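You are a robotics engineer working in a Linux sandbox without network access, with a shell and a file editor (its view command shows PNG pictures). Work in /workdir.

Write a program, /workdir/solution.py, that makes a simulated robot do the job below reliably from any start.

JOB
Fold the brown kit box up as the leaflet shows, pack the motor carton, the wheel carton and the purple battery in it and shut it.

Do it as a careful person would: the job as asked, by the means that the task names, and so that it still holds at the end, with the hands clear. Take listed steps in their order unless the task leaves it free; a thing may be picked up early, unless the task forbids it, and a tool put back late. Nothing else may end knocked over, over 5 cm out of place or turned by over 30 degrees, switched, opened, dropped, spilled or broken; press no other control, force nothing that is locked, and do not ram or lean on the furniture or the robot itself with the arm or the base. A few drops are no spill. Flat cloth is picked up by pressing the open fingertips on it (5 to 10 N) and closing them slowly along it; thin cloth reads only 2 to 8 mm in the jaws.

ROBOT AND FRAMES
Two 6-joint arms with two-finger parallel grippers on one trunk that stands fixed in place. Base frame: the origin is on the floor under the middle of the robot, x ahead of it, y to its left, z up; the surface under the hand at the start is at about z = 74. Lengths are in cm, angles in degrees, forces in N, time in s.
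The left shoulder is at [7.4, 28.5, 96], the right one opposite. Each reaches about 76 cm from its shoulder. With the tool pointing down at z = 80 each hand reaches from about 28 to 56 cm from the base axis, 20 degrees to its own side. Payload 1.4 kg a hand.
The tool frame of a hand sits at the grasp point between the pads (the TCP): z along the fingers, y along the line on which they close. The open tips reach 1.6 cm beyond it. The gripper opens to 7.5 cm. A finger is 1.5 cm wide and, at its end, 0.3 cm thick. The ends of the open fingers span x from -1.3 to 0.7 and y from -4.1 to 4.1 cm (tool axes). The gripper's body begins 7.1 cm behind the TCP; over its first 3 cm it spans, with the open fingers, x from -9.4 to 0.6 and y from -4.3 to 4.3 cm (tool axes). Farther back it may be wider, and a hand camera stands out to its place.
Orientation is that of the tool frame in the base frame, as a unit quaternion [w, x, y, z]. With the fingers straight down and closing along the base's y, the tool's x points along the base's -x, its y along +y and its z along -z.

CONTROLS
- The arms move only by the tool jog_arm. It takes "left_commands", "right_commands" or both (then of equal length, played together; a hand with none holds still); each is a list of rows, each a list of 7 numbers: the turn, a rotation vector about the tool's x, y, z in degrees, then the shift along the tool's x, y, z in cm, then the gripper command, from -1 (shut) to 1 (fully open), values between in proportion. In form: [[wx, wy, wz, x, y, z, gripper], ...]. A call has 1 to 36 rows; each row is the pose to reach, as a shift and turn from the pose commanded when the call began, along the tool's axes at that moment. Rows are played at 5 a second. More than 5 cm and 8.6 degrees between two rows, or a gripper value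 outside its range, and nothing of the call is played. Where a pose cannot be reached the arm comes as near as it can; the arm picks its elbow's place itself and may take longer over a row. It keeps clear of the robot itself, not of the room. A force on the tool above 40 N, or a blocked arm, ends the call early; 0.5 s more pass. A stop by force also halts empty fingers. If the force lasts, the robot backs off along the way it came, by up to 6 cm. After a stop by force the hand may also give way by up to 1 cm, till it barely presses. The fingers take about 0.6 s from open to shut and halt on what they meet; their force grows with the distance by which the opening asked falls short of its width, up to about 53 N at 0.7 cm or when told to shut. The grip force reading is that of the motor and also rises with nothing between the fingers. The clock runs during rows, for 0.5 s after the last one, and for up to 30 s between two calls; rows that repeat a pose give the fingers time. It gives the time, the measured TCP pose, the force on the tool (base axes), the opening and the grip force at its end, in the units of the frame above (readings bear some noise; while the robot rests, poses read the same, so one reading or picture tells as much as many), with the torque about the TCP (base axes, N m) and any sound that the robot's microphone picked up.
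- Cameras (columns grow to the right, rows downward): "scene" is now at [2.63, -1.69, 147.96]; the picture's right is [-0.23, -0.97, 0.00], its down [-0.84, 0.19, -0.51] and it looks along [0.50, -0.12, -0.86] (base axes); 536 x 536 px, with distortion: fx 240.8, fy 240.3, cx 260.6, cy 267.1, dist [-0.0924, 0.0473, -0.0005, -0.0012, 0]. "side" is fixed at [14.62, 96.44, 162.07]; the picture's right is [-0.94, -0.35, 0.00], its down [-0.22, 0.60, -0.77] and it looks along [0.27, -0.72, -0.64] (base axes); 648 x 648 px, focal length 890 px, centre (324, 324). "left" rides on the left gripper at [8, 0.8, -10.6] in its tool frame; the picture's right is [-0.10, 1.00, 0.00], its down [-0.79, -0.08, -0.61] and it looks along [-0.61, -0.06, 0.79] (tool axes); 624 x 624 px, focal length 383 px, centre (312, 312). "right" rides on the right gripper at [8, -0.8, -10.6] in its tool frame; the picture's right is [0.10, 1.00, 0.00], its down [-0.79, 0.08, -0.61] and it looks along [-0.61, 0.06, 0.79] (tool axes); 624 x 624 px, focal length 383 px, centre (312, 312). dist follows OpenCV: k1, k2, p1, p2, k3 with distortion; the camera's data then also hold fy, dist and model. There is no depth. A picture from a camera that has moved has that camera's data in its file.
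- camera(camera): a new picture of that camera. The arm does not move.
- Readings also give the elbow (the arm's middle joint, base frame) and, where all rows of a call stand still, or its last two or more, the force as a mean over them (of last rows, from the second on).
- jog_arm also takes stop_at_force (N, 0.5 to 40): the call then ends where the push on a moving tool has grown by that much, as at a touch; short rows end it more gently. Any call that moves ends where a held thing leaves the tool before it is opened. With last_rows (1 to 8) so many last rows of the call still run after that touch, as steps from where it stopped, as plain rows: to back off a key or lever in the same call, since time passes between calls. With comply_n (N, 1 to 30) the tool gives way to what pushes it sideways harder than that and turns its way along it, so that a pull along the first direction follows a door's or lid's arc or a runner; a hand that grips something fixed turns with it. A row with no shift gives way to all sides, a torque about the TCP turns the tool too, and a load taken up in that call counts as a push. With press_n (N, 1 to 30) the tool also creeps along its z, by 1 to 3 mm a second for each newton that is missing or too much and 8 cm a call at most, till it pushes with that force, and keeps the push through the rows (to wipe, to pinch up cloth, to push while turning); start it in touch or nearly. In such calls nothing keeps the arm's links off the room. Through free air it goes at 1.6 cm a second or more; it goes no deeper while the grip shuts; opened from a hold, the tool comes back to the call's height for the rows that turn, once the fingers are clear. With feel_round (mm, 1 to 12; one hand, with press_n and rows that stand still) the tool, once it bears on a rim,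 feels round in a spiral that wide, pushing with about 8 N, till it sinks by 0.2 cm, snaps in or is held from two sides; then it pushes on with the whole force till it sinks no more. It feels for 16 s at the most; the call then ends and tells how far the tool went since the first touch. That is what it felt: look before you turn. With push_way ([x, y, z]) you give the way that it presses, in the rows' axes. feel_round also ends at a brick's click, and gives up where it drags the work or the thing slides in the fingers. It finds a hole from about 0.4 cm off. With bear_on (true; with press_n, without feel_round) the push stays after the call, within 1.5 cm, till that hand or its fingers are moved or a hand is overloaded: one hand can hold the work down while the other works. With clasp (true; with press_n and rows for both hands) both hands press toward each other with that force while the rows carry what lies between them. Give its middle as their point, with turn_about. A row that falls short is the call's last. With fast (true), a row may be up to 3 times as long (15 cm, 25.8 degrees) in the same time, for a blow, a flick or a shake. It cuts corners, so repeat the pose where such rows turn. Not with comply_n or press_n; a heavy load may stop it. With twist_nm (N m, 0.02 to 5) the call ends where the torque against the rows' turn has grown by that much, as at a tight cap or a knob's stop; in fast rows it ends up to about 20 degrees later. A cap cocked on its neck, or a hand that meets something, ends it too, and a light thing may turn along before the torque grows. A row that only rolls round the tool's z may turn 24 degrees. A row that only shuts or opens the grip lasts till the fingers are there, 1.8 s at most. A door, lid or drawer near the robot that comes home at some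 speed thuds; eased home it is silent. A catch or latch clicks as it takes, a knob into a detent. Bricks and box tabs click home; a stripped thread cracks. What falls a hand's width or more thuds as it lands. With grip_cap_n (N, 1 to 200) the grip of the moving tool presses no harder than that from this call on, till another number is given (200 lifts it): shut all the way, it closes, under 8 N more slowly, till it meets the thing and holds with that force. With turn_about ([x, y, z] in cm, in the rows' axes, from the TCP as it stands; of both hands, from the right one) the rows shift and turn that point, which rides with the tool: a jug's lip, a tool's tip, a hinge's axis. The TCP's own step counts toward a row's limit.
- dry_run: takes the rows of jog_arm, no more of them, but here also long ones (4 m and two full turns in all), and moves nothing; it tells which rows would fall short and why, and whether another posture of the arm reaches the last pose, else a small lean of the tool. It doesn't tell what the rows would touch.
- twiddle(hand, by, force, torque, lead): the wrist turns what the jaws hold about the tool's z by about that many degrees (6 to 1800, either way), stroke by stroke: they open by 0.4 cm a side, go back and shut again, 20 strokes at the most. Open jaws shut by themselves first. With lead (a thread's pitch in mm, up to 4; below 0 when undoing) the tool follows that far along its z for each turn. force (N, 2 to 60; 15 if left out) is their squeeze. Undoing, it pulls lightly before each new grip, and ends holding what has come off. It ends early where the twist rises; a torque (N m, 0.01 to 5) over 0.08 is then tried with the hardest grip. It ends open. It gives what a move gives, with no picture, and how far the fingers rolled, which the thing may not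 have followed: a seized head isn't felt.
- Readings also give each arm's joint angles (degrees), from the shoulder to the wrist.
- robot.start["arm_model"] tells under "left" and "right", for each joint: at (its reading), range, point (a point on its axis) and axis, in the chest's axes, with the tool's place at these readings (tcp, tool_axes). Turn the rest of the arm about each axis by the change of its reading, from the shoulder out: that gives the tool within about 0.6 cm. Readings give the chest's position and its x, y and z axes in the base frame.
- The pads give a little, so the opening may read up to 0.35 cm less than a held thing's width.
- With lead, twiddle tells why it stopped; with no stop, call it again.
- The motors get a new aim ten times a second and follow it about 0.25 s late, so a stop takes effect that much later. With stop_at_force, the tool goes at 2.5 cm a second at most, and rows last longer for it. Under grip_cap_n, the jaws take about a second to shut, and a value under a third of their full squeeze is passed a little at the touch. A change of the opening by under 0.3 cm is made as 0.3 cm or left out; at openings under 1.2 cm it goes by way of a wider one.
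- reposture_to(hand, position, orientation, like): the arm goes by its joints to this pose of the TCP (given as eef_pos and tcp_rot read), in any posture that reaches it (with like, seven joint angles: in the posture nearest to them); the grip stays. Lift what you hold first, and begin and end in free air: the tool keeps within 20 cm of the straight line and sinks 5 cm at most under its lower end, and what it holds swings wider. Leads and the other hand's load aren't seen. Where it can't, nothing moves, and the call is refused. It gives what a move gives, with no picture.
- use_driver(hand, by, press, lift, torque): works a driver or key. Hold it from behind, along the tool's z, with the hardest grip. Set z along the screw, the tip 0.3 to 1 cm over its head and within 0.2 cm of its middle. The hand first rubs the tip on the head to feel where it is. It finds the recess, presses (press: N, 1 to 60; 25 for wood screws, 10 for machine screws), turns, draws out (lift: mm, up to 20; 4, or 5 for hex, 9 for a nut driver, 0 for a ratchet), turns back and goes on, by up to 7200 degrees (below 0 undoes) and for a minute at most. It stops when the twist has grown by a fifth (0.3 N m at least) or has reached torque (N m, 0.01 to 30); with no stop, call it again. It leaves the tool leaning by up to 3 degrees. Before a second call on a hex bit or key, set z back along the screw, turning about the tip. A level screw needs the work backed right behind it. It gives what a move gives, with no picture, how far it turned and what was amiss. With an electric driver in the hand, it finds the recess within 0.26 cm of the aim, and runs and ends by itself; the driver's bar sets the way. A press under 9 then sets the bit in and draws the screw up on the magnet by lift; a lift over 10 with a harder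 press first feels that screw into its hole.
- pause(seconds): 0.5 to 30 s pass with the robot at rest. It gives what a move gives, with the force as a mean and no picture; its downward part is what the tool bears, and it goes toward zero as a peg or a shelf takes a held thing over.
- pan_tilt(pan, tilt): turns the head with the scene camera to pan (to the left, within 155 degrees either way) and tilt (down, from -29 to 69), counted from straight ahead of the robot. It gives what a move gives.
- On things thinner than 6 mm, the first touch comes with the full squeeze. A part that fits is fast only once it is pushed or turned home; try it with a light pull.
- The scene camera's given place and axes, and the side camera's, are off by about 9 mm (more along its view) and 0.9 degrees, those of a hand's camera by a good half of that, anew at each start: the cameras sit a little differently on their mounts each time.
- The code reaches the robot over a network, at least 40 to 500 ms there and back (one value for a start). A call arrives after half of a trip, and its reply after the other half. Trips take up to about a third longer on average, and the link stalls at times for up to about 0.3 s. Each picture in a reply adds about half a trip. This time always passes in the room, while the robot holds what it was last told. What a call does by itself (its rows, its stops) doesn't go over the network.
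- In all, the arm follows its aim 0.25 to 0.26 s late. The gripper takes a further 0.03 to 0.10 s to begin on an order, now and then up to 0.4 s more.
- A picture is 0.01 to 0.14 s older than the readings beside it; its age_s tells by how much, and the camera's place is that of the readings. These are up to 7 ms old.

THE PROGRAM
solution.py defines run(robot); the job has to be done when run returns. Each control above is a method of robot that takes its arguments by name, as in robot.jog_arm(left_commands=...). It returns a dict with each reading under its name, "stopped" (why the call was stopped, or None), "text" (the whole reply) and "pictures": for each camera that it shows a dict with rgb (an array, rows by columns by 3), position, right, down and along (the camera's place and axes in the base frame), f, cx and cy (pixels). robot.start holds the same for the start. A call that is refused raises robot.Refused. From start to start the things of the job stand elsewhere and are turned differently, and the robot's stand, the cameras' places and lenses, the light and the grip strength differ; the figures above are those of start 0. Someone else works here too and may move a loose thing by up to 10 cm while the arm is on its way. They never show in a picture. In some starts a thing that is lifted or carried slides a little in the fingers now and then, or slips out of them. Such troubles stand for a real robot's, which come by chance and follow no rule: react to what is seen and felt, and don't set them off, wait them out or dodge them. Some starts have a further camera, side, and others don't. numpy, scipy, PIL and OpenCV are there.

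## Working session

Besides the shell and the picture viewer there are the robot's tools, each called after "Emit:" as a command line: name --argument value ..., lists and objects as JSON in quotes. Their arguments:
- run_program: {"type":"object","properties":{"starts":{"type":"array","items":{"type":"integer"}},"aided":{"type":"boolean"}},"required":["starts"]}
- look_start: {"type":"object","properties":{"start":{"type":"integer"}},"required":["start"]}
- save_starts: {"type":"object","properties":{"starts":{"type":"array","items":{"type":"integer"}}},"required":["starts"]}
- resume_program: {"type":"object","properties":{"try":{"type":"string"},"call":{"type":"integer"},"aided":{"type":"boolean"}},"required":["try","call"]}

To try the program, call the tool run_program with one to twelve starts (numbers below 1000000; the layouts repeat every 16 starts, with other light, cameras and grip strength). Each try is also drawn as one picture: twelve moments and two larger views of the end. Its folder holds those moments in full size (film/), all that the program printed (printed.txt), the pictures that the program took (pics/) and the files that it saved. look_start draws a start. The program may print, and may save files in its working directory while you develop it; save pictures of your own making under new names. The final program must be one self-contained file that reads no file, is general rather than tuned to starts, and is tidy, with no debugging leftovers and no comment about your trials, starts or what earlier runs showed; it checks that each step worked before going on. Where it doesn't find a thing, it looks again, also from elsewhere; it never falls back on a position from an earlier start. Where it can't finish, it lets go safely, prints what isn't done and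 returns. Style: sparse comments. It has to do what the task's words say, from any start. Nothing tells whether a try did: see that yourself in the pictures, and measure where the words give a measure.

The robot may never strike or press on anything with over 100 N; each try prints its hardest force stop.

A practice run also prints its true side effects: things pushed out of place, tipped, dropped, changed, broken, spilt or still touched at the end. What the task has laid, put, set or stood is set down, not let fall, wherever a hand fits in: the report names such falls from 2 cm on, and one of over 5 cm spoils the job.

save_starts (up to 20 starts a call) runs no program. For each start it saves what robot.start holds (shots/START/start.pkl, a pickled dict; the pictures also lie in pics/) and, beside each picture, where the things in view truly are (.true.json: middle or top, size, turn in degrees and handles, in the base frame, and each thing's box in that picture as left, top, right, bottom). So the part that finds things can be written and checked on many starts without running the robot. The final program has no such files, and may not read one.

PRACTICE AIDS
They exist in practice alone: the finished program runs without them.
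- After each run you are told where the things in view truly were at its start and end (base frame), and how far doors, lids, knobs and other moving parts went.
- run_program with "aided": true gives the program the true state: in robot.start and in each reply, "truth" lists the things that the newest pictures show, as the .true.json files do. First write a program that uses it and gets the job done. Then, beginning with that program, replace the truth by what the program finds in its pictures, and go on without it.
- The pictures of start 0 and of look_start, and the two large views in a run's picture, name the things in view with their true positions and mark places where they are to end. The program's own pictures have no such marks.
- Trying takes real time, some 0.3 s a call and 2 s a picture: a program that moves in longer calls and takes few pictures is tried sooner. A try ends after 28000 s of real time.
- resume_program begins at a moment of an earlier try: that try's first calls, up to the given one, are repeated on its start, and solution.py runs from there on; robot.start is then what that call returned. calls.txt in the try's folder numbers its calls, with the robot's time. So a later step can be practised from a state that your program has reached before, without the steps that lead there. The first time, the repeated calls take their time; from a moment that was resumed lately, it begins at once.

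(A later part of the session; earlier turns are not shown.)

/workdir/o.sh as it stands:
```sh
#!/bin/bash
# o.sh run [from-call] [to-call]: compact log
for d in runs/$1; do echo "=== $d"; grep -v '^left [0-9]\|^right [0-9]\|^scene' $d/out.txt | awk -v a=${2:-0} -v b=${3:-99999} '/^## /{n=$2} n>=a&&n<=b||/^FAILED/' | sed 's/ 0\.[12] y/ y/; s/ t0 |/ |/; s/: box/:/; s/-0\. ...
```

```bash
cd /workdir && cat dev/body.py
```

```text
TABLE = 74.0
OPEN = 7.5
TIP = V(0, 0, 1.6)
SLACK = V(0.26, 1.25, 0.76, 0.71, 0.70, 0.63)  # degrees that friction keeps each joint short of its command
STIFF = V(80, 80, 80, 10, 10, 10)  # N m per radian
BULK = V(1.8, 1.8, 1.8, 1.8, 3, 4.5, 3.5, 3.7, 4, 5, 3.5)
STAND = V(16, 89.3)  # front and top of the plate that the arms stand on
MAST = V(3, 5)  # half depth and half width of the post that bears the head
FLEX = 0.1  # share of a joint's give under load that its reading does not show


class Trouble(Exception):
    pass


class Aim:
    """A true pose of the tool, given by the place p of its point `at`, with the opening and the force to exert there."""
    def __init__(s, p, R, gap=0.0, F=(0, 0, 0), at=TIP):
        s.p, s.R, s.gap, s.F, s.at = np.array(p, float), R, gap, np.array(F, float), np.array(at, float)

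    @property
    def tcp(s):
        return s.p - s.R @ s.at

    def but(s, **changes):
        return Aim(**{**vars(s), **changes})

    def on(s, at):
        return s.but(p=s.tcp + s.R @ at, at=at)

    def shifted(s, *d):
        return s.but(p=s.p + np.ravel(d))

    def eased(s, shift=0.0):
        return s.but(p=s.p + shift, F=np.zeros(3))

    def about(s, point, axis, degrees):
        turn = rot(axis, degrees)
        return s.but(p=point + turn @ (s.p - point), R=turn @ s.R)

    def towards(s, other, t):
        mix = lambda a, b: a + (b - a) * t
        return Aim(mix(s.p, other.p), s.R @ turned(rotvec(s.R.T @ other.R) * t), mix(s.gap, other.gap), mix(s.F, other.F), mix(s.at, other.at))


class Arm:
    """One arm, with the measured errors of its joints and of its camera's mount."""
    def __init__(s, name, reading):
        s.name = name
        s.offset, s.mount, s.blind, s.table = np.zeros(6), np.zeros(6), False, None
        s.slack, s.sag, s.lags = SLACK.copy(), np.zeros(6), []
        s.read(reading)
        s.rest()
        s.lens = s.eye(View(reading['pictures'][name]))[0]

    def read(s, reading):
        q = ik(s.name, np.array(reading[s.name + '_eef_pos'], float), quat_R(reading[s.name + '_tcp_rot']))
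        s.q = np.delete(reading[s.name + '_joint angles'], 2) if q is None else q
        s.gap = reading[s.name + '_finger_gap']

    def rest(s):
        s.sent, s.way, s.unsure = s.q, np.zeros(6), True
        s.aim = Aim(*fk(s.name, s.q + s.offset), s.gap, at=np.zeros(3)).on(TIP)

    def strain(s):
        """Degrees by which the load keeps each joint from its command."""
        return s.sent + s.sag - s.q - s.way * s.slack

    def pose(s):
        return fk(s.name, s.q + s.offset - FLEX * s.strain())

    def place(s, at=None):
        p, R = s.pose()
        return p + R @ (s.aim.at if at is None else at)

    def joints(s, aim):
        q = ik(s.name, aim.tcp, aim.R)
        return None if q is None else q - s.offset

    def room(s, aim):
        """Degrees left to the nearest joint limit."""
        q = s.joints(aim)
        return -99.0 if q is None else min((q - LIMITS[:, 0]).min(), (LIMITS[:, 1] - q).min())

    def margin(s, aim):
        """The room in the joints, or less if camera or wrist come near the robot itself, the leaflet or the wall."""
        room = s.room(aim)
        if room < 1:
            return room - 50
        balls = s.bulk(aim)
        gaps = np.minimum(*(np.linalg.norm(np.maximum(beyond, 0), axis=1) for beyond in (balls[:, ::2] - STAND, abs(balls[:, :2]) - MAST)))
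        if s.table:
            gaps = np.minimum(gaps, s.table.clearance(balls))
        return min(room, 4 * (gaps - BULK).min())

    def free(s, aim, room=6):
        return s.margin(aim) > room

    def bulk(s, aim):
        """The middles of balls with the radii BULK that stand for fingers, camera, gripper, wrist and forearm."""
        p, axes, (_, elbow, bend, wrist, R) = fk(s.name, s.joints(aim), True)
        fingers = [(x, y * aim.gap, z) for x, z in ((-1.5, -3), (-6, -6)) for y in (-0.5, 0.5)]
        hand = p + np.array(fingers + [(8, 0, -11), (-4.4, 0, -9), (-4.4, 0, -13)]) @ axes.T
        return np.vstack([hand, wrist, wrist + 5.5 * R[:, 2], bend, 0.7 * bend + 0.3 * elbow])

    def reachable(s, aim, room=4):
        """The aim, with the fingers tipped outward, upright or inward as far as the arm needs it."""
        axes = np.cross(aim.p - (6, 30 * SIDE[s.name], 0), Z), np.cross(Z, aim.R[:, 2]) + 1e-6, Y
        best = -50, aim
        for tip, axis in itertools.product(range(25), axes):
            tipped = aim.but(R=rot(axis, tip) @ aim.R)
            margin = s.margin(tipped)
            if margin > room:
                return tipped
            if margin - tip / 8 > best[0]:
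                best = margin - tip / 8, tipped
        return best[1]

    def levers(s, q, at):
        J = jacobian(s.name, q + s.offset)
        return 0.573 * J[:3].T + np.cross(J[3:].T, fk(s.name, q + s.offset)[1] @ at / 100)

    def commands(s, aims):
        """Joint commands that reach the aims against friction and press with their force."""
        before, way, out = s.joints(s.aim), s.way, []
        for aim in (s.reachable(a, 1.5) for a in aims):
            if s.room(aim) < 1.0:
                raise Trouble(f'the {s.name} hand cannot reach {aim.p.round(1)}')
            q = s.joints(aim)
            way, before = np.clip(way + (q - before) / 0.15, -1, 1), q
            push = np.degrees(s.levers(q, aim.at) @ aim.F / STIFF) * (1 + FLEX) if aim.F.any() else 0
            out.append((np.clip(q + way * s.slack - s.sag + push, LIMITS[:, 0] + 0.3, LIMITS[:, 1] - 0.3), way, aim))
        return out

    def learn(s):
        """Refits friction and sag from where the arm has come to rest in free air."""
        s.lags.append((s.way, s.q - s.sent + s.way * SLACK))
        way, lag = map(np.array, zip(*s.lags[-30:]))
        for j in range(6):
            A = np.c_[-way[:, j], np.ones(len(way))] * (abs(way[:, j, None]) > 0.9)
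            more, s.sag[j] = np.linalg.solve(A.T @ A + np.diag([0.7, 1.5]), A.T @ lag[:, j])
            s.slack[j] = SLACK[j] + more

    def force(s):
        """The force exerted at the aim's point, from the joints' springs less their friction."""
        torque = STIFF * np.radians(s.strain())
        w = 1 / (STIFF * np.radians(s.slack))
        return np.linalg.lstsq(s.levers(s.q, s.aim.at) * w[:, None], torque * w, rcond=None)[0]

    def eye(s, view):
        """The pose of the view's camera on the tool, by the last readings."""
        p, R = fk(s.name, s.q)
        return R.T @ (view.p - p), R.T @ view.R

    def camera(s, q, eye, offset=None, mount=None):
        p, R = fk(s.name, q + (s.offset if offset is None else offset))
        mount = s.mount if mount is None else mount
        return p + R @ (eye[0] + mount[:3]), R @ turned(mount[3:]) @ eye[1]


class Body:
    def __init__(s, robot):
        s.robot, s.head, s.table, s.clicks, s.gains = robot, None, None, 0, {}
        s.arm = {h: Arm(h, robot.start) for h in HANDS}

    def use(s, table):
        s.table = table
        for arm in s.arm.values():
            arm.table = table

    def call(s, control, **arguments):
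        try:
            reply = getattr(s.robot, control)(**arguments)
        except s.robot.Refused as why:
            raise Trouble(f'{control} was refused: {why}')
        s.clicks += sum(line.count('click') for line in reply['text'].splitlines() if line.startswith('heard'))
        for arm in s.arm.values():
            if arm.name + '_eef_pos' in reply:
                arm.read(reply)
        return reply

    def settle(s, hand, aim):
        """Goes to the aim through free air, and so learns the commanded pose anew."""
        arm = s.arm[hand]
        before, goal = arm.q, arm.joints(aim)
        if goal is None:
            raise Trouble(f'the {hand} hand cannot reach {aim.p.round(1)}')
        p, R = fk(hand, goal)
        s.call('reposture_to', hand=hand, position=p.tolist(), orientation=R_quat(R))
        arm.sent, arm.way, arm.unsure = goal, np.clip((goal - before) / SLACK, -1, 1), False
        arm.aim = Aim(*arm.pose(), arm.aim.gap, at=np.zeros(3)).on(TIP)

    def recover(s, hands=HANDS):
        """Draws the hands back from whatever they touch."""
        hands = [h for h in hands if s.arm[h].unsure or s.arm[h].aim.p[2] < TABLE + 19.5]
        rows = {h + '_commands': [[0, 0, 0, 0, 0, -back, min(s.arm[h].gap + 1.5, OPEN) / 3.75 - 1] for back in (0, 0, 2, 4, 6)] for h in hands}
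        if rows:
            s.call('jog_arm', **rows, grip_cap_n=200)
        for h in hands:
            arm = s.arm[h]
            for shift in (0, 2, 5), (4, 4, 4), (2, 9, 8):
                arm.rest()
                with contextlib.suppress(Trouble):
                    s.settle(h, arm.reachable(arm.aim.shifted(V(1, SIDE[h], 1) * shift)))
                    break

    def go(s, step=2.0, turn=4.5, rows=1, hold=0, by_joints=False, **options):
        """Moves the named hands together through an aim or a list of aims each."""
        goals = {h: options.pop(h) for h in HANDS if h in options}
        goals = {h: [s.arm[h].aim, *map(s.arm[h].reachable, g if isinstance(g, list) else [g])] for h, g in goals.items()}
        paths = {h: [] for h in goals}
        for k in range(max(map(len, goals.values())) - 1):
            legs = {h: (g[min(k, len(g) - 1)], g[min(k + 1, len(g) - 1)]) for h, g in goals.items()}
            n = max(max(np.linalg.norm(b.tcp - a.tcp) / step, np.linalg.norm(rotvec(a.R.T @ b.R)) / turn,
                        np.linalg.norm(b.F - a.F) / 2.5, rows) for a, b in legs.values())
            for h, (a, b) in legs.items():
                shares = np.linspace(0, 1, math.ceil(n) + 1)[1:]
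                if by_joints:
                    q0, q1 = ik(h, a.tcp, a.R), ik(h, b.tcp, b.R)
                    if q1 is None:
                        raise Trouble(f'the {h} hand cannot reach {b.p.round(1)}')
                    paths[h] += [Aim(*fk(h, q0 + (q1 - q0) * t), b.gap, at=np.zeros(3)).on(b.at) for t in shares]
                else:
                    paths[h] += [a.towards(b, t) for t in shares]
        return s.play({h: p + p[-1:] * hold for h, p in paths.items()}, **options)

    def play(s, paths, spare=2.0, **options):
        """Plays the aims row by row. If a call ends at card sliding out of the fingers or at a row that falls a little short, the rest follows."""
        hands = list(paths)
        now, plan = [(s.arm[h].sent,) for h in hands], []
        for k, row in enumerate(zip(*[s.arm[h].commands(paths[h]) for h in hands])):
            poses = [(fk(h, a[0]), fk(h, b[0])) for h, a, b in zip(hands, now, row)]
            n = math.ceil(max(max(np.linalg.norm(a[0] - b[0]) / 4.6, np.linalg.norm(rotvec(a[1].T @ b[1])) / 8.0, 1) for a, b in poses))
            plan += [(k, [(a[0] + (b[0] - a[0]) * (i + 1) / n, *b[1:]) for a, b in zip(now, row)]) for i in range(n)]
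            now = row
        size = math.ceil(len(plan) / math.ceil(len(plan) / 36))
        for first in range(0, len(plan), size):
            numbers, part = zip(*plan[first:first + size])
            commands = {}
            for k, h in enumerate(hands):
                p0, R0 = fk(h, s.arm[h].sent)
                rows = [(*fk(h, row[k][0]), row[k][2].gap) for row in part]
                commands[h + '_commands'] = [[*rotvec(R0.T @ R).tolist(), *(R0.T @ (p - p0)).tolist(), float(np.clip(gap / 3.75 - 1, -1, 1))]
                                             for p, R, gap in rows]
            reply = s.call('jog_arm', **commands, **options)
            slid = re.findall(r'row (\d+).*left the tool', reply['stopped'] or '')
            short = np.array(re.findall(r'row (\d+):[^)]*short by ([\d.]+) cm and ([\d.]+)', reply['text']), float).reshape(-1, 3)
            last = int(min([len(part), *map(int, slid), *short[:, 0]])) - 1
            for h, row in zip(hands, part[last]):
                s.arm[h].sent, s.arm[h].way, s.arm[h].aim = row
                s.arm[h].unsure |= bool(short.size)
            spare -= np.maximum(short[:, 1], 0.2 + short[:, 2] / 8).sum() if short.size else 9 * ('out of reach' in reply['text'])
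            if reply['stopped'] or spare < 0:
                paths = {h: paths.get(h, [arm.aim] * len(paths[hands[0]])) for h, arm in s.arm.items()}
                for arm in s.arm.values():
                    arm.rest()
                if spare < 0 or not slid:
                    raise Trouble(reply['stopped'] or 'a move fell short')
            if slid or short.size:
                return s.play({h: p[numbers[last] + 1:] or p[-1:] for h, p in paths.items()}, spare, **options)
        return reply

    def swing(s, **goals):
        s.go(step=3.0, turn=5.5, hold=2, by_joints=True, **goals)
        for h in goals:
            arm = s.arm[h]
            if arm.unsure or abs(arm.strain()).max() > 2:
                s.settle(h, arm.aim)
            else:
                arm.learn()

    def view(s, camera):
        """A picture from a camera that has come to rest."""
        arm = s.arm.get(camera)
        for _ in range(5):
            view = View(s.call('camera', camera=camera)['pictures'][camera])
            if not arm or np.linalg.norm(arm.eye(view)[0] - arm.lens) < 0.4:
                break
            s.call('pause', seconds=3)
        if camera not in s.gains:
            s.gains[camera] = balance(view)
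        cardish(view, s.gains[camera])
        view.arm, view.blind = arm, np.array(arm.blind if arm else False)
        view.free *= ~view.blind
        if arm:
            view.q, view.eye = arm.q, arm.eye(view)
            view.p, view.R = arm.camera(view.q, view.eye)
        elif s.head:
            view.p, view.R = s.head
        return view
```

```bash
cd /workdir && sed -n 110,612p dev/job.py | cut -c1-200 | sed -n 1,260p
```

```text
        state(body, box, 'again', 'left')  #DEV
    sweep = [aim(wall, ear, 9.5, 2.2, 0.5) for wall, ear in ((6, 20), (12, 32), (20, 42), (30, 45), (45, 45), (45, 45))]
    push(body, 'left', engage + sweep + [aim(35, 45, 0, 0).shifted(out)], hold, step=0.6)
    state(body, box, 'start', 'left')  #DEV
    body.go(left=aim(25, 45, 0, 0).shifted(2.5 * out), right=[hold.eased(), hold.eased(V(0, -3, 3))])
    leave(body)
    box.angles.update({'right side': 16, 'right back ear': 18})


def raise_side(body, box, side):
    """Sweeps a started side wall up with a pad against its edge, far enough to be gripped."""
    hand, name = WORKER[side], side + ' side'
    s = SIDE[hand]
    c = Crease(box, name, 2.5 * s, 4.8)
    first = box.angles[name]
    depth = min(c.at(first)[2], 1.3)

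    def aim(a):
        gap = np.interp(a, (20, 45, 70), (6, 3.2, 2.4))
        R = rot(c.t, -4 if s > 0 else -12) @ leaning(hand, 32, np.interp(a, (20, 60), (8, 16)) if s > 0 else 0)
        slope = min(np.interp(a - first, (0, 12), (-25 if first < 16 else -5, 14)), 90 - a)
        force = c.way(180 - slope) * np.interp(a, (25, 50, 90, 110), (8, 6.5, 6.5, 7.5))
        return box.aim(c.at(a) - Z * np.interp(a, (40, 90), (depth, 1.3)), R, gap, force, V(0.6, np.sign(R[:, 1] @ c.n) * gap / 2, 1.6))
    hold = holder(box, OTHER[hand], -5 * s, -2.2 * s, 38, -25 if s > 0 else -5)
    beside = aim(first).eased(0.7 * box.R @ c.n)
    land(body, hand, [beside.shifted(Z), beside], hold)
    angles = np.r_[first, first, np.arange(first, 45, 4), np.arange(50, 111, 10), 110, 110]
    push(body, hand, [aim(a) for a in angles] + [aim(95).eased()], hold, step=0.9)
    state(body, box, 'sweep', hand)  #DEV
    body.go(**{hand: [aim(a).eased() for a in (80, 65, 50)]})
    leave(body)
    box.angles[name] = 50


def wall_grip(box, side, angle, v=7.9, lean=22, tilt=0.0, hand='left'):
    """A hand shut on a side wall, with the floor tilted up about the near crease."""
    wall, near = Crease(box, side + ' side', v, 4.8), Crease(box, 'left side', v, 4.8)
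    foot = near.o + rot(wall.t, tilt) @ (wall.o - near.o)
    return box.aim(foot + wall.way(angle) * 2.3, rot(wall.t, angle - 90) @ leaning(hand, lean), 0, -2 * Z, V(0.6, 0, 1.6))


def take_wall(body, box, side, angle, hand='left', **where):
    """The jaws come down astride a leaning wall and draw it upright; only under a force limit do they follow it that far."""
    grip, now = wall_grip(box, side, angle, hand=hand, **where), box.angles[side + ' side']
    out, low = 4.8 * cos(now), max(4.8 * sin(now) - 2.5, 0.6)
    around = grip.eased(box.R @ V(-SIDE[side] * (out / 2 - 2.3 * cos(angle) - 0.1), 0, low - 2.3)).but(gap=abs(out) + 3.5)
    body.swing(**{OTHER[hand]: overlook(box, OTHER[hand]).shifted(0, -9 * SIDE[hand], 0)})
    body.swing(**{hand: around.shifted(7 * Z)})
    body.go(**{hand: around}, step=1)
    body.go(**{hand: around.but(gap=abs(out) + 1)}, rows=2)
    body.go(**{hand: grip}, hold=3, grip_cap_n=50)
    body.go(**{hand: grip}, grip_cap_n=200)
    state(body, box, 'pinched', hand)  #DEV
    if not pinching(body, hand):
        raise Trouble(f'the {side} side was missed')
    return grip


def set_crease(body, seconds=30):
    """A crease that is held shut for a while springs back less."""
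    body.call('pause', seconds=seconds)


def bend_side(body, box, side):
    """Bends a side wall far over with the wrist, so that it springs back to upright. The box is turned as the wrist needs it."""
    hand, top = WORKER[side], 152 + 2 * SIDE[side]
    arm, where = body.arm[hand], dict(hand=hand, v=2.5 * SIDE[hand], lean=10 if hand == 'left' else 41)

    def roll(change):
        b = box.moved(*(box.place + change))
        grips = (wall_grip(b, side, a, **where).but(F=-4 * Z) for a in np.arange(top - 64, top + 1, 4))
        fits = not change.any() or body.table.gap(b.place, (-14, -19), (10, 34)) > 0 and b.place[0] > body.table.edge + 7
        return list(itertools.takewhile(lambda grip: arm.free(grip, 3), grips)) if fits else []
    changes = [V(x, 0, yaw) for x, yaw in itertools.product((0, -2, 2, 4), (0, -4, -8, -12, -16, 5))]
    over = max(map(roll, sorted(changes, key=lambda c: abs(c) @ (1, 0, 0.4))), key=len)
    upright = take_wall(body, box, side, 88, **where)
    body.go(**{hand: [upright, *over]}, hold=2)
    state(body, box, f'over {top - 68 + 4 * len(over):.0f}', hand)  #DEV
    set_crease(body)
    state(body, box, 'held', hand)  #DEV
    body.go(**{hand: [*over[::-1], upright]})
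    let_go(body, hand, 3.5)
    box.angles.update({side + ' side': 88, side + ' front ear': -15, side + ' back ear': -15 if side == 'left' else -4})


def tow(body, box, goal):
    """Moves the box by its far wall."""
    where = dict(v=2.5, lean=15)
    take_wall(body, box, 'right', 88, **where)
    beyond = goal + np.clip(goal - box.place, -0.4, 0.4)
    body.go(left=[wall_grip(b, 'right', 88, **where) for b in box.way_to(beyond)], hold=2)
    box.move(*goal)
    let_go(body, 'left')


def let_go(body, hand, gap=3.0):
    aim = body.arm[hand].aim.eased()
    body.go(**{hand: [aim, aim.but(gap=gap), aim.but(gap=gap), aim.but(gap=gap).shifted(-6 * aim.R[:, 2])]}, rows=2)


def pinching(body, hand):
    return 0.1 < body.arm[hand].gap < 0.5


def start_near_side(body, box, tilt=70):
    """Holds the near wall on the table and swings the rest of the blank up about its crease."""
    hold = box.aim((-10.9, -3, CARD), leaning('right', 20, np.interp(box.place[0], (34.5, 37), (5, 12))), 0, -15 * Z, V(0.6, 0, 1.6))
    take_wall(body, box, 'right', 90)
    body.swing(right=hold.eased(5 * Z))
    body.go(right=[hold.eased(), hold.but(F=-9 * Z)], step=1.2)
    swing = [wall_grip(box, 'right', 90 + t / 3, tilt=t).eased() for t in np.linspace(0, tilt, 8)]
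    body.go(left=swing, right=hold, hold=4)
    state(body, box, 'tilted', *HANDS)  #DEV
    body.go(left=swing[:2:-1], right=hold)
    body.go(right=[hold.eased(), hold.eased(V(-2, -3, 5))], step=1.2)
    body.go(left=swing[2::-1])
    state(body, box, 'down', *HANDS)  #DEV
    let_go(body, 'left')
    box.angles['left side'] = 28


def swing_ear(body, box, name, top=168):
    """Swings an ear in over the floor with a shut hand, well past square so that it stays there."""
    hand = 'right' if 'front' in name else 'left'
    first = box.angles[name]
    c = Crease(box, name, 0, 4.2)
    c.o = c.o + c.t * (2.0 - c.o[2]) / c.t[2]
    R = leaning(hand, 31)

    def aim(a, push=1.5, clear=0.0, radius=4.2):
        towards = c.way(a + 90)
        reach = max((R @ V(x, y, 0)) @ towards for x in (0.6, -1.6) for y in (0.6, -0.6))
        return box.aim(c.at(a, radius) - towards * (reach + clear), R, 0, towards * push, V(0, 0, 1.6))
    beside = aim(first, 0, 2.0)
    body.swing(**{hand: beside.shifted(7 * Z)})
    body.go(**{hand: beside}, step=1.2)
    body.go(**{hand: [aim(first, 0, clear) for clear in (1.7, 1.3, 0.7)] + [aim(a) for a in np.r_[np.arange(first, top, 12), top, top, top]]}, step=1.2)
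    state(body, box, 'ear', hand)  #DEV
    back = [aim(a, push, radius=radius) for a, push, radius in ((150, 1, 3.6), (125, 0.6, 3.2), (100, 0, 3.1), (75, 0, 3.1))]
    body.go(**{hand: back + [back[-1].shifted(7 * Z)]}, step=1.5)
    box.angles[name] = 90


def flatten(body, box, name):
    """Presses the front or back wall down on the table, since the ears pass only just above it."""
    hand, c = 'right' if 'front' in name else 'left', Crease(box, name, 0, 4.2)
    down = [box.aim(c.at(a) + CARD * Z, tool(V(0.3, -0.2 * SIDE[hand], -1), -X)) for a in np.linspace(box.angles[name], 0, 3)]
    body.swing(**{hand: down[0].shifted(8 * Z)})
    body.go(**{hand: down + [down[-1].but(F=-11 * Z)] * 6 + [down[-1], down[-1].shifted(8 * Z)]}, step=1.2)
    box.angles[name] = 0


def fold_front_ear(body, box, side):
    if box.angles['front wall'] > 8 or box.tries['fold front ear ' + side] > 1:
        flatten(body, box, 'front wall')
    take_wall(body, box, side, 82, v=5.5, lean=32)
    swing_ear(body, box.folded({side + ' side': 82}), side + ' front ear')
    body.go(left=wall_grip(box, side, 94, v=5.5, lean=32), hold=2)
    let_go(body, 'left')
    box.angles.update({side + ' side': 88, side + ' front ear': 90})


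def start_front(body, box, tilt=38):
    """Holds the front wall on the table and swings the rest of the box up about its crease."""
    hold = box.aim((2, -12.0, CARD), leaning('right', 36, 6), 0, -13 * Z, V(0.6, 0, 1.6))
    grip = take_wall(body, box, 'right', 90, v=5.5, lean=36)
    body.swing(right=hold.eased(8 * Z))
    body.go(right=[hold.eased(), hold.but(F=-9 * Z)], step=1.2)
    swing = [grip.eased().about(box.at(0, -8.65, 0), box.R @ X, t) for t in np.linspace(0, tilt, 6)]
    body.go(left=swing, right=hold, hold=3)
    state(body, box, 'tilted', *HANDS)  #DEV
    body.go(left=swing[:2:-1], right=hold)
    body.go(right=[hold.eased(), hold.eased(V(0, -5, 8))], step=1.2)
    body.go(left=swing[2::-1] + [grip])
    state(body, box, 'down', *HANDS)  #DEV
    let_go(body, 'left')
    box.angles['front wall'] = 18


def on_flap(box, wall, top, inner, radius, force=0.0, slope=None, room=None, lean=20):
    """The right hand's inner fingertip on the inner wall; with room, the outer one stands that far from the front wall."""
    c = Crease(box.folded({'front wall': wall, 'wall top': top}), 'inner wall', 0, 4.45)
    front, total = Crease(box, 'front wall', 0, 4.8), wall + top + inner
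    R = rot(X, lean) @ tool(V(0.04, 0, -1), -X)
    across = R[:, 1] * np.sign(R[1, 1])
    facing = inner + max(80 - total, 0)
    tip = c.at(inner) - (4.45 - radius) * c.way(facing)
    normal = front.way(wall + 90)
    gap = 0.0 if room is None else np.clip(((tip - front.at(wall)) @ normal + room) / (across @ normal), 0, OPEN)
    along = c.way(facing + 90) if slope is None else Y * cos(slope) + Z * sin(slope)
    return box.aim(tip, R, gap, along * force, V(-0.2, np.sign(R[1, 1]) * (gap / 2 + 0.3 * (total < 160)), 1.6))


def roll_front(body, box):
    """Pushes the front wall upright, rolls the inner wall over the ears, and squeezes the two till the tabs click."""
    wall, top, inner = (box.angles[n] for n in ('front wall', 'wall top', 'inner wall'))
    hold = holder(box, 'left', 0, 3, 38, 0)
    beside = on_flap(box, wall, top, inner, 2.7).shifted(-2 * box.R @ Y)
    land(body, 'right', [beside.eased(2 * Z), beside], hold)
    up = [on_flap(box, a, top + 3, inner + 3, 2.3, 3, room=np.interp(a, (35, 85), (0, 5)) if a > 35 else None) for a in np.arange(wall, 86, 10)]
    over = [on_flap(box, 91, a, 8, 2.2, 4.5, -a * 1.05, 4.6 - a / 25) for a in (10, 25, 40, 55) if a > top]
    down = [on_flap(box, 91, *row) for row in (
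        (70, 9, 2.3, 5.5, -72, 1.8), (85, 10, 2.4, 6.5, -80, 0.9), (92, 22, 2.6, 7, -80, 0.3), (94, 32, 2.8, 7, -75, 0.1, 15),
        (96, 42, 3.3, 6, -70, 0, 8), (96, 52, 4.2, 5, -70, 0, 3))]
    box.angles.update(LOCKED)
    push(body, 'right', up + over + down + down[-1:] * 2, hold, step=0.6)
    if not any(squeeze_front(body, box, first) for first in (0, 1, 1)):
        raise Trouble('the inner wall did not go down')
    body.go(left=[hold.eased(), hold.eased(V(0, 5, 7))], step=1.5)
    seat_tabs(body, box)


def astride(box, height, gap=0.0):
    return box.aim((0, -8.3, height), tool(V(0.04, 0, -1), -X), gap, V(0, 0, 0), V(-0.2, 0, 1.6))


def squeeze_front(body, box, first):
    """Works the inner fingertip down past the inner wall's edge, with wider jaws and a harder push at each stage, and shuts the jaws."""
    for gap, force in ((2.8, 4), (3.3, 12), (3.8, 16))[first:]:
        body.go(right=astride(box, 0.5, gap).shifted((gap / 2 - 0.5) * box.R @ Y).but(F=-force * Z), rows=3, hold=2)
        state(body, box, 'low', 'right')  #DEV
        if box.local(body.arm['right'].place())[2] < 1.15:
            break
    body.go(right=astride(box, 0.5), rows=4, hold=3)
    state(body, box, 'shut', 'right')  #DEV
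    return 0.55 < body.arm['right'].gap < 1.35


def seat_tabs(body, box):
    """Rocks a light grip on the doubled wall, which draws the inner wall down, till both tabs have clicked."""
    grip = astride(box, 0.8)
    rock = [grip.about(box.at(0, -8.3, 2.8), box.R @ X, -lean).but(F=-12 * Z) for lean in (18, 0)]
    for height, squeeze in (0.8, 14), (2.6, 7), (0.8, 10), (2.6, 5):
        body.go(right=[astride(box, height, body.arm['right'].aim.gap), astride(box, height)], rows=2, hold=4)
        state(body, box, 't_shut', 'right')  #DEV
        body.go(right=rock * 2 + [grip], turn=2.5, grip_cap_n=squeeze)
        state(body, box, 'seat', 'right')  #DEV
        body.go(right=grip.but(gap=3), hold=3, grip_cap_n=200)
        state(body, box, 't_free', 'right')  #DEV
        if body.clicks >= 2:
            break
    body.go(right=[astride(box, 0.8, 5), astride(box, 11, 5)], rows=3)


def lock_front(body, box):
    body.swing(right=astride(box, 9, 4))
    body.go(right=astride(box, 0.8, 4), step=1.2)
    seat_tabs(body, box)


def box_grip(box):
    return box.aim((1, -8.3, 1.2), tool(V(0.36, 0, -1), -X), 0, -3 * Z, V(-0.2, 0, 1.6))


def slide(body, box, *goal):
    """Moves the box that the right hand holds over the table; the goal may include a tilt."""
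    path = [box_grip(b) for b in box.way_to(goal)]
    box.move(*goal)
    body.go(right=path, hold=2)
```

```bash
cd /workdir && cat dev/main.py dev/debug.py | cut -c1-220; cat mk.py; cat dev/e54.py dev/e73.py
```

```text
def shut(box):
    return slope(box) > 172 and box.angles['back wall'] > 80


def tray_place(body, box):
    """Where the blank should lie for the next fold, with room for the hands; None if it lies well."""
    near, far = box.angles['left side'], box.angles['right side']
    room = (-14, -20 if min(near, far) < 72 else -22.5), (np.interp(far, (35, 50, 75), (17, 15.5, 13.2)), 34)
    return body.table.spot(box, 38.5, 12, 8 if far < 72 and near < 12 else 13.5, *room)


def tray_step(body, box):
    """The next step while the front wall is not rolled over."""
    A, goal = box.angles, tray_place(body, box)
    if goal is not None:
        return tow if A['right side'] > 72 else drag, goal
    for side, start in (('right', start_far_side), ('left', start_near_side)):
        if A[side + ' side'] < 12:
            return start,
        if A[side + ' side'] < 86 - 3 * box.tries['bend side ' + side] and A[side + ' front ear'] < 45:
            return raise_side if A[side + ' side'] < 36 else bend_side, side
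    for side in HANDS:
        if A[side + ' front ear'] < 83 - 3 * box.tries['fold front ear ' + side]:
            return fold_front_ear, side
    return (start_front,) if A['front wall'] < 10 else (roll_front,)


def lid_step(body, box):
    """The next step till the lid is ready to be shut."""
    A = box.angles
    if min(A['left back ear'], A['right back ear']) < (84 if box.tries['fold back ears'] < 3 and A['back wall'] < 15 else 78):
        return fold_back_ears,
    for side in HANDS:
        if A[side + ' lid wing'] < 42:
            return (raise_back,) if slope(box) < 25 or A['lid flap'] > 30 else (fold_wing, side)
    for side in HANDS:
        if A[side + ' lid wing'] < 89.5:
            return press_wing, side
    if slope(box) < 25:
        return raise_back,
    if A['lid flap'] < 58:
        return fold_flap,


def packing_step(body, box, items):
    goal = body.table.spot(box, 38, 7, 11, (-12, -14), (12, 30))
    if goal is not None:
        return move_box, goal
    for item in items:
        if not item.packed(box):
            return pack, item, items
    return shut_lid,


def next_step(body, box, items):
    if box.angles['inner wall'] < 85:
        return tray_step(body, box)
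    if body.clicks < 2 and box.tries['lock front'] < 3:
        return lock_front,
    if not shut(box):
        return lid_step(body, box) or packing_step(body, box, items)


def work(body):
    box = survey(body)
    items = [Item(name) for name in ITEMS]
    proceed(body, box, items)


def proceed(body, box, items):
    while step := next_step(body, box, items):
        action, *arguments = step
        name = ' '.join([action.__name__.replace('_', ' ')] + [str(a) for a in arguments if isinstance(a, (str, Item))])
        box.tries[name] += 1
        box.shoves = box.shoves + 1 if action in (drag, tow, move_box) else 0
        if box.tries[name] > (20 if box.shoves else 8 if action is start_far_side else 5):
            raise Trouble(f'could not {name}')
        if begin_step(body, box, name, arguments, items): return  #DEV
        before, trouble = dict(box.angles), False
        try:
            action(body, box, *arguments)
        except Trouble as why:
            print(f'{name}: {why}')
            body.recover()
            box.move(*box.place)
            trouble = True
        views = look(body, box, before, trouble)
        if box.angles['lid flap'] > 45 and not shut(box):
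            for item in items:
                if not item.sight(views, body.table) and box.tries['pack ' + item.name] < 3:
                    item.foot = None


import builtins, pickle, time, base64, zlib, traceback
np.set_printoptions(suppress=True, linewidth=220, precision=2)
_out = open('out.txt', 'w')
def print(*a):
    builtins.print(*a, file=_out, flush=True)

class D:
    T, fresh, log, pics, calls, clock, last, cps = {}, [], [], [], 0, 0.0, None, {}

def _back():
    t = D.T['brown kit box']
    q = (V(*D.T['lid']['centre']) - t['centre']) @ rot(Z, t['yaw']) @ rot(X, t['tilt'])
    def miss(b):
        R, o = frames({'back wall': b, 'lid': D.T['lid']['now']})['lid']
        return np.linalg.norm((R @ V(0, 21.625, 0.15) + o - (0, 0, 0.15) - q)[1:])
    D.T['back wall'] = dict(D.T.get('back wall', {}), now=float(min(np.arange(-45, 100, 0.5), key=miss)))

def _note(r):
    for t in r.get('truth') or []:
        D.T[t['name'].replace('brown kit box ', '')] = t
    D.fresh = [t['name'].replace('brown kit box ', '') for t in r.get('truth') or []]
    if 'brown kit box' in D.fresh:
        _sides()
        if 'lid' in D.fresh and 'back wall' not in D.fresh: _back(); D.fresh.append('back wall')
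    if 'clock' in r: D.clock = r['clock']
    if 'left_eef_pos' in r: D.last = r

_call = Body.call
def _logged(s, control, **kw):
    r = _call(s, control, **kw)
    D.calls += 1
    _note(r)
    D.log.append((D.calls, control, {k: v for k, v in r.items() if k not in ('pictures', 'truth', 'text')}))
    if control == 'camera' and D.mock: D.pics.append({})
    elif control == 'camera':
        pic = dict(r['pictures'][kw['camera']]); pic['rgb'] = cv2.imencode('.png', pic['rgb'], [cv2.IMWRITE_PNG_COMPRESSION, 1])[1]
        with open('pics.pkl', 'ab') as f:
            D.pics.append(dict(call=D.calls, cam=kw['camera'], at=f.tell())); pickle.dump((pic, np.packbits(getattr(s.arm.get(kw['camera']), 'blind', False))), f)
    else:
        for line in r['text'].split('\n'):
            k = line.split(':')[0]
            if not (k.startswith(('left_', 'right_', 'chest', 'head', 'clock')) or 'joints allow' in k or 'so far' in k):
                print('   !!', D.calls, line)
    return r
Body.call = _logged

def _sides():
    t = D.T['brown kit box']; R = rot(Z, t['yaw']) @ rot(X, t['tilt'] * (t['tilt'] > 1.5))
    for side, sg in (('left', -1), ('right', 1)):
        for e in (' front ear', ' back ear'):
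            if side + ' side' not in D.fresh and side + e in D.fresh:
                q, a = (V(*D.T[side + e]['pivot']) - t['centre']) @ R, V(*D.T[side + e]['axis']) @ R
                a = a * np.sign(a[0] * (q[0] - sg * 9.15) + a[2] * q[2])
                D.T[side + ' side'] = dict(now=math.degrees(math.atan2(a[2], sg * a[0]))); D.fresh.append(side + ' side')

def true_box(box):
    t = D.T['brown kit box']
    tilt = t['tilt'] if t['tilt'] > 1.5 else 0
    box.move(*(V(*t['centre']) + rot(Z, t['yaw']) @ V(0, 8.8 * (1 - cos(tilt)) + 0.15 * sin(tilt), 0))[:2], t['yaw'], tilt)
    for n in NAMES[1:]:
        if n in D.fresh and 'now' in D.T[n]: box.angles[n] = D.T[n]['now']

SHORT = {n: ''.join(w[0] for w in n.split()).upper() for n in NAMES}
SHORT.update({'lid': 'LID', 'lid flap': 'FLAP'})
def state(body, box, tag='', *hands):
    t = D.T.get('brown kit box')
    msg = f"[{D.calls} {D.clock:.0f}s] {tag}:"
    if t:
        d = box.local(V(*t['centre']) + (*D.gauge[:2], 0))
        msg += f" box {d[0]:.1f} {d[1]:.1f} {d[2]:.1f} y{(t['yaw'] + D.gauge[2] - box.place[2] + 180) % 360 - 180:.0f} t{t['tilt']:.0f} | " + ' '.join(f"{SHORT[n]} {D.T[n]['now']:.0f}" for n in NAMES if n in D.fresh and 
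    f = lambda v: ','.join(f'{x:.1f}' for x in v)
    for h in hands:
        a = body.arm[h]
        msg += f" | {h[0]} {f(box.local(a.place()))} e {f((a.place() - a.aim.p) @ box.R)} F {','.join(f'{x:.0f}' for x in a.force() @ box.R)} g {a.gap:.1f}/{D.last[h + '_gripper_force']:.0f}"
    print(msg)
    D.cps[D.calls] = snapshot(body, box)

def snapshot(body, box):
    arms = {h: dict(vars(a), aim=dict(vars(a.aim)), table=None, blind=np.packbits(a.blind)) for h, a in body.arm.items()}
    return zlib.compress(pickle.dumps(dict(arms=arms, box=vars(box), calls=D.calls, T=D.T, gauge=D.gauge, clicks=body.clicks, head=body.head, gains=body.gains, table=D.table and vars(D.table), items=[vars(i) for i in D.i

def restore(robot):
    S = pickle.loads(zlib.decompress(base64.b64decode(SAVED)))
    body = Body.__new__(Body); body.robot = robot; body.arm = {}; body.head = S.get('head'); body.clicks = S.get('clicks', 0); body.gains = S.get('gains', {c: np.ones(3) for c in ('left', 'right', 'scene')})
    for h, d in S['arms'].items():
        a = body.arm[h] = Arm.__new__(Arm); a.unsure = True; a.blind = False; a.table = None; a.lens = V(7.96, 0.78 * SIDE[h], -10.67); vars(a).update(d); a.aim = Aim(**d['aim'])
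        if getattr(a.blind, 'dtype', 0) == np.uint8: a.blind = np.unpackbits(a.blind).reshape(624, 624) > 0 if len(a.blind) > 1 else False
    box = Box(0, 0, 0); vars(box).update(S['box']); box.tries = collections.Counter(box.tries)
    D.calls, D.T, D.gauge = S['calls'], S['T'], S.get('gauge', np.zeros(3))
    D.table = Table.__new__(Table); vars(D.table).update(S.get('table') or dict(edge=23, things=np.zeros((0, 2))))
    if not hasattr(D.table, 'foot'): D.table.foot = np.full(len(Table.ys), D.table.things[D.table.things[:, 1] > 0, 0].min(initial=61))
    if len(D.table.foot) < len(Table.ys): D.table.foot = np.r_[D.table.foot, np.full(len(Table.ys) - len(D.table.foot), 200)]
    body.use(D.table)
    D.items = [Item(n) for n in ITEMS]
    for i, d in zip(D.items, S.get('items', ())): vars(i).update(d)
    if 'lid' in D.T: _back()
    if type(robot).__name__ == 'Mock': robot.resume(body, D.T)
    return body, box

def begin(robot):
    body = Body(robot)
    if MOCK(body): body.gains = {c: np.ones(3) for c in ('left', 'right', 'scene')}
    D.items = [Item(n) for n in ITEMS]
    if MOCK(body):
        for h in HANDS: body.settle(h, PARKED[h])
        box = Box(0, 0, 0); true_box(box); D.table = Table.__new__(Table); vars(D.table).update(robot.table)
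        body.use(D.table)
    else:
        box = survey(body); D.table = body.table
        print('edge', D.table.edge, 'end', D.table.end, 'foot', D.table.foot[60::20], [a.offset.round(1) for a in body.arm.values()])
    if D.T: t = D.T['brown kit box']; D.gauge = box.place - (*t['centre'][:2], t['yaw']); print('gauge', D.gauge)
    return body, box

def run(robot):
    _note(robot.start); D.mock = type(robot).__name__ == 'Mock'
    D.side = 'side' in robot.start.get('pictures', {}) or globals().get('HAS_SIDE')
    body = None
    try:
        body, box = restore(robot) if 'SAVED' in globals() else begin(robot)
        if type(robot).__name__ == 'Mock': robot.body, robot.box = body, box
        D.box = box
        exp(body, box)
    except Trouble as e:
        print('FAILED', e, [f'{f.name}:{f.lineno}' for f in traceback.extract_tb(e.__traceback__)][1:4])
        if body: state(body, box, 'at failure', *HANDS)
    finally:
        dump(); import resource; print('peak MB', resource.getrusage(0).ru_maxrss // 1024, 'cpu', round(time.process_time()))

def dump():
    pickle.dump((D.log, D.pics, D.looks), open('log.pkl', 'wb'))
    pickle.dump(D.cps, open('cps.pkl', 'wb'))

MOCK = lambda body: type(body.robot).__name__ == 'Mock'
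D.table, D.items, D.looks, D.step, D.gauge = None, [], [], '', np.zeros(3)

def begin_step(body, box, name, arguments, items):
    D.step = name
    box.tries[name] -= 1; D.cps[D.calls] = snapshot(body, box); box.tries[name] += 1
    print(f'## {D.calls} {name}', *[np.round(a, 1) for a in arguments if isinstance(a, (float, int, np.ndarray))])
    if not D.mock: dump()
    return any(name.startswith(k) for k in P.get('stop', ()))

_view = Body.view
def _viewed(s, camera):
    v = _view(s, camera); v.seen = list(D.fresh); v.index = len(D.pics) - 1; D.pics[-1]['pose'] = v.p, v.R; D.pics[-1]['gains'] = s.gains[camera]
    return v
Body.view = _viewed

def keep(box, kind, views):
    D.fresh = list({n for v in views for n in v.seen})
    D.looks.append(dict(kind=kind, step=D.step, call=D.calls, pics=[v.index for v in views], box=pickle.loads(pickle.dumps(vars(box))), items=[dict(vars(i)) for i in D.items],
                        truth={n: D.T[n] for n in D.fresh}, gauge=D.gauge))

def note_look(body, box, found, quality, views):
    keep(box, 'box', views); D.box = box
    t = found.moved(*found.place)
    if D.T: true_box(t); t.move(*(t.place + D.gauge))
    locked = found.angles['inner wall'] > 85 and t.angles['inner wall'] > 85
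    show = lambda n, a, b: f"{SHORT[n]} {a:.0f}" + (f"(TRUE {b:.0f})" if abs(a - b) > 5.5 else '')
    print(f"[{D.calls} {D.clock:.0f}s] look q {quality:.2f} at {found.place.round(1)} moved {(found.place - box.place).round(1)}" + (f" ERR {(found.place - t.place).round(1)}" if off(found, t.place, 1.5, 2) else ''),
          ' '.join(show(n, a, t.angles[n]) for n, a in found.angles.items() if max(abs(a), abs(t.angles[n])) > 5.5 and not (locked and n in LOCKED)))

def note_item(item, fill, x, size, views):
    if len(views) < 3: keep(D.box, item.name, views)
    t = D.T.get(item.name)
    if len(views) > 2 and not item.laid and (not fill or tuple(size) == ITEMS[item.name]): return
    print(f'     sight {item.name} {fill:.2f}', *([x[:2].round(1), round(20 * x[2]), size if tuple(size) != ITEMS[item.name] else ''] if fill else []), *(['err', (x[:2] - t['centre'][:2] - D.gauge[:2]).round(1), round((2

_look, _sight = look, Item.sight
def look(body, box, before, trouble):
    if not MOCK(body): return _look(body, box, before, trouble)
    take_views(body, box, (5, -7))
def _sighted(s, views, table):
    if not D.mock: return _sight(s, views, table)
    if s.foot is None and views: t = D.T[s.name]; s.foot, s.yaw = V(*t['centre'][:2], 74.3), t['yaw']
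    return 1 if s.foot is not None else 0
Item.sight = _sighted
#!/usr/bin/env python3
# mk.py exp.py [run checkpoint]
import sys, base64, zlib, glob, os, pickle
mods=[m for m in ('kin','model','see','body','sight','look','item','job','pack','main','debug') if os.path.exists(f'/workdir/dev/{m}.py')]
s=''.join(open(f'/workdir/dev/{m}.py').read() for m in mods)+'\n\n'+open(f'/workdir/dev/{sys.argv[1]}.py').read()
if len(sys.argv)>2:
    d=sorted(glob.glob(f'/workdir/runs/{sys.argv[2]}*'))[0]; k=sys.argv[3]; raw=open(f'{d}/cp_{k}.pkl','rb').read() if os.path.exists(f'{d}/cp_{k}.pkl') else pickle.load(open(f'{d}/cps.pkl','rb'))[int(k) if k.isdigit() else k]
    if raw[:1]==b'x': raw=zlib.decompress(raw)
    n=int(d.split('start')[1])
    s+=f'\nSAVED={base64.b64encode(zlib.compress(raw))!r}\nHAS_SIDE={os.path.exists(d+"/pics/000_side.png") or os.path.exists(f"/workdir/shots/{n}/pics/000_side.png")}\n'
    print('resume',os.path.basename(d),pickle.loads(raw)['calls'])
open('/workdir/solution.py','w').write(s)
P.update(aided=1)
def exp(body, box):
    proceed(body, box, D.items)
P.update(aided=1, stop=('fold back', 'raise back', 'fold wing'))
def exp(body, box):
    proceed(body, box, D.items)
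```

```bash
cd /workdir && ls runs | tail -14; ./o.sh 156_start111 | cut -c1-230 | head -50; ls runs/156_start111 runs/156_start111/film
```

```text
154_start82
155_start48
156_start100
156_start101
156_start102
156_start103
156_start104
156_start105
156_start106
156_start107
156_start108
156_start109
156_start110
156_start111
=== runs/156_start111
[6 16s] dragged: 0.8 -1.4 y4 |  | l 12.5,-6.1,0.2 e 0.5,-0.1,-0.1 F -1,0,-7 g 0/44 | r -2.0,17.1,1.0 e -0.7,-0.2,0.7 F 3,-1,-13 g 0/45
[11 34s] dragged: 1.2 -0.8 y7 |  | l 12.3,3.4,0.2 e 0.2,0.3,-0.1 F -0,-0,-7 g 0/39 | r -11.0,3.8,1.1 e -0.2,-1.4,0.8 F 2,1,-12 g 0/45
[16 52s] dragged: 6.4 0.1 y28 |  | l 4.2,12.2,0.2 e -0.3,0.6,-0.1 F 0,-1,-8 g 0/45 | r -9.7,0.6,1.1 e 2.0,-4.5,0.8 F -0,6,-10 g 0/41
[21 70s] dragged: 9.8 1.3 y31 |  | l 3.8,18.2,0.1 e -0.8,0.7,-0.2 F 1,-1,-7 g 0/41 | r -9.2,1.3,1.1 e 2.9,-3.8,0.8 F -2,6,-9 g 0/40
[26 90s] dragged: 12.9 1.9 y31 |  | l 4.4,23.7,0.1 e -0.4,0.4,-0.2 F 0,-0,-6 g 0/45 | r -9.0,1.7,1.1 e 3.5,-3.2,0.8 F -3,5,-10 g 0/45
[33 113s] dragged: 15.1 3.2 y37 |  | l 3.4,23.9,0.2 e -0.5,0.4,-0.1 F 0,-1,-8 g 0/41 | r -10.5,-5.4,1.1 e 3.8,-2.5,0.8 F -3,5,-10 g 0/45
   !! 38 stopped in row 16 (right hand): the force on the tool passed its limit at 40 N (the readings are from after the stop)
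survey: stopped in row 16 (right hand): the force on the tool passed its limit at 40 N (the readings are from after the stop)
[46 152s] dragged: 15.2 3.1 y36 |  | l 3.5,23.5,0.1 e -0.6,0.3,-0.2 F 0,-0,-7 g 0/42 | r -10.4,-5.4,1.0 e 3.6,-2.2,0.7 F -3,4,-9 g 0/42
[52 173s] dragged: 15.6 3.2 y37 |  | l 3.6,23.5,0.1 e -0.5,0.3,-0.2 F 0,-0,-7 g 0/44 | r -10.2,-5.4,1.1 e 3.8,-2.3,0.8 F -3,5,-9 g 0/45
[58 194s] dragged: 15.4 3.1 y36 |  | l 3.7,23.4,0.2 e -0.3,0.2,-0.1 F 0,-0,-7 g 0/44 | r -10.4,-5.4,1.0 e 3.7,-2.3,0.7 F -3,5,-10 g 0/42
[64 216s] dragged: 15.4 3.1 y36 |  | l 3.7,23.5,0.1 e -0.3,0.2,-0.2 F 0,-0,-7 g 0/40 | r -10.3,-5.4,1.0 e 3.8,-2.3,0.7 F -3,5,-9 g 0/45
[70 237s] dragged: 15.5 3.1 y36 |  | l 3.8,23.4,0.1 e -0.2,0.1,-0.2 F 0,-0,-6 g 0/41 | r -10.2,-5.5,1.1 e 3.8,-2.3,0.8 F -3,5,-9 g 0/44
FAILED the flat box could not be brought into reach and measured ['begin:2095', 'survey:892']
peak MB 126 cpu 18
runs/156_start111:
calls.txt
cps.pkl
film
film.png
log.pkl
out.txt
pics
pics.pkl
printed.txt
solution.py

runs/156_start111/film:
00_0s.png
01_23s.png
02_41s.png
03_59s.png
04_77s.png
05_89s.png
06_108s.png
07_128s.png
08_157s.png
09_179s.png
10_200s.png
11_243s.png
```

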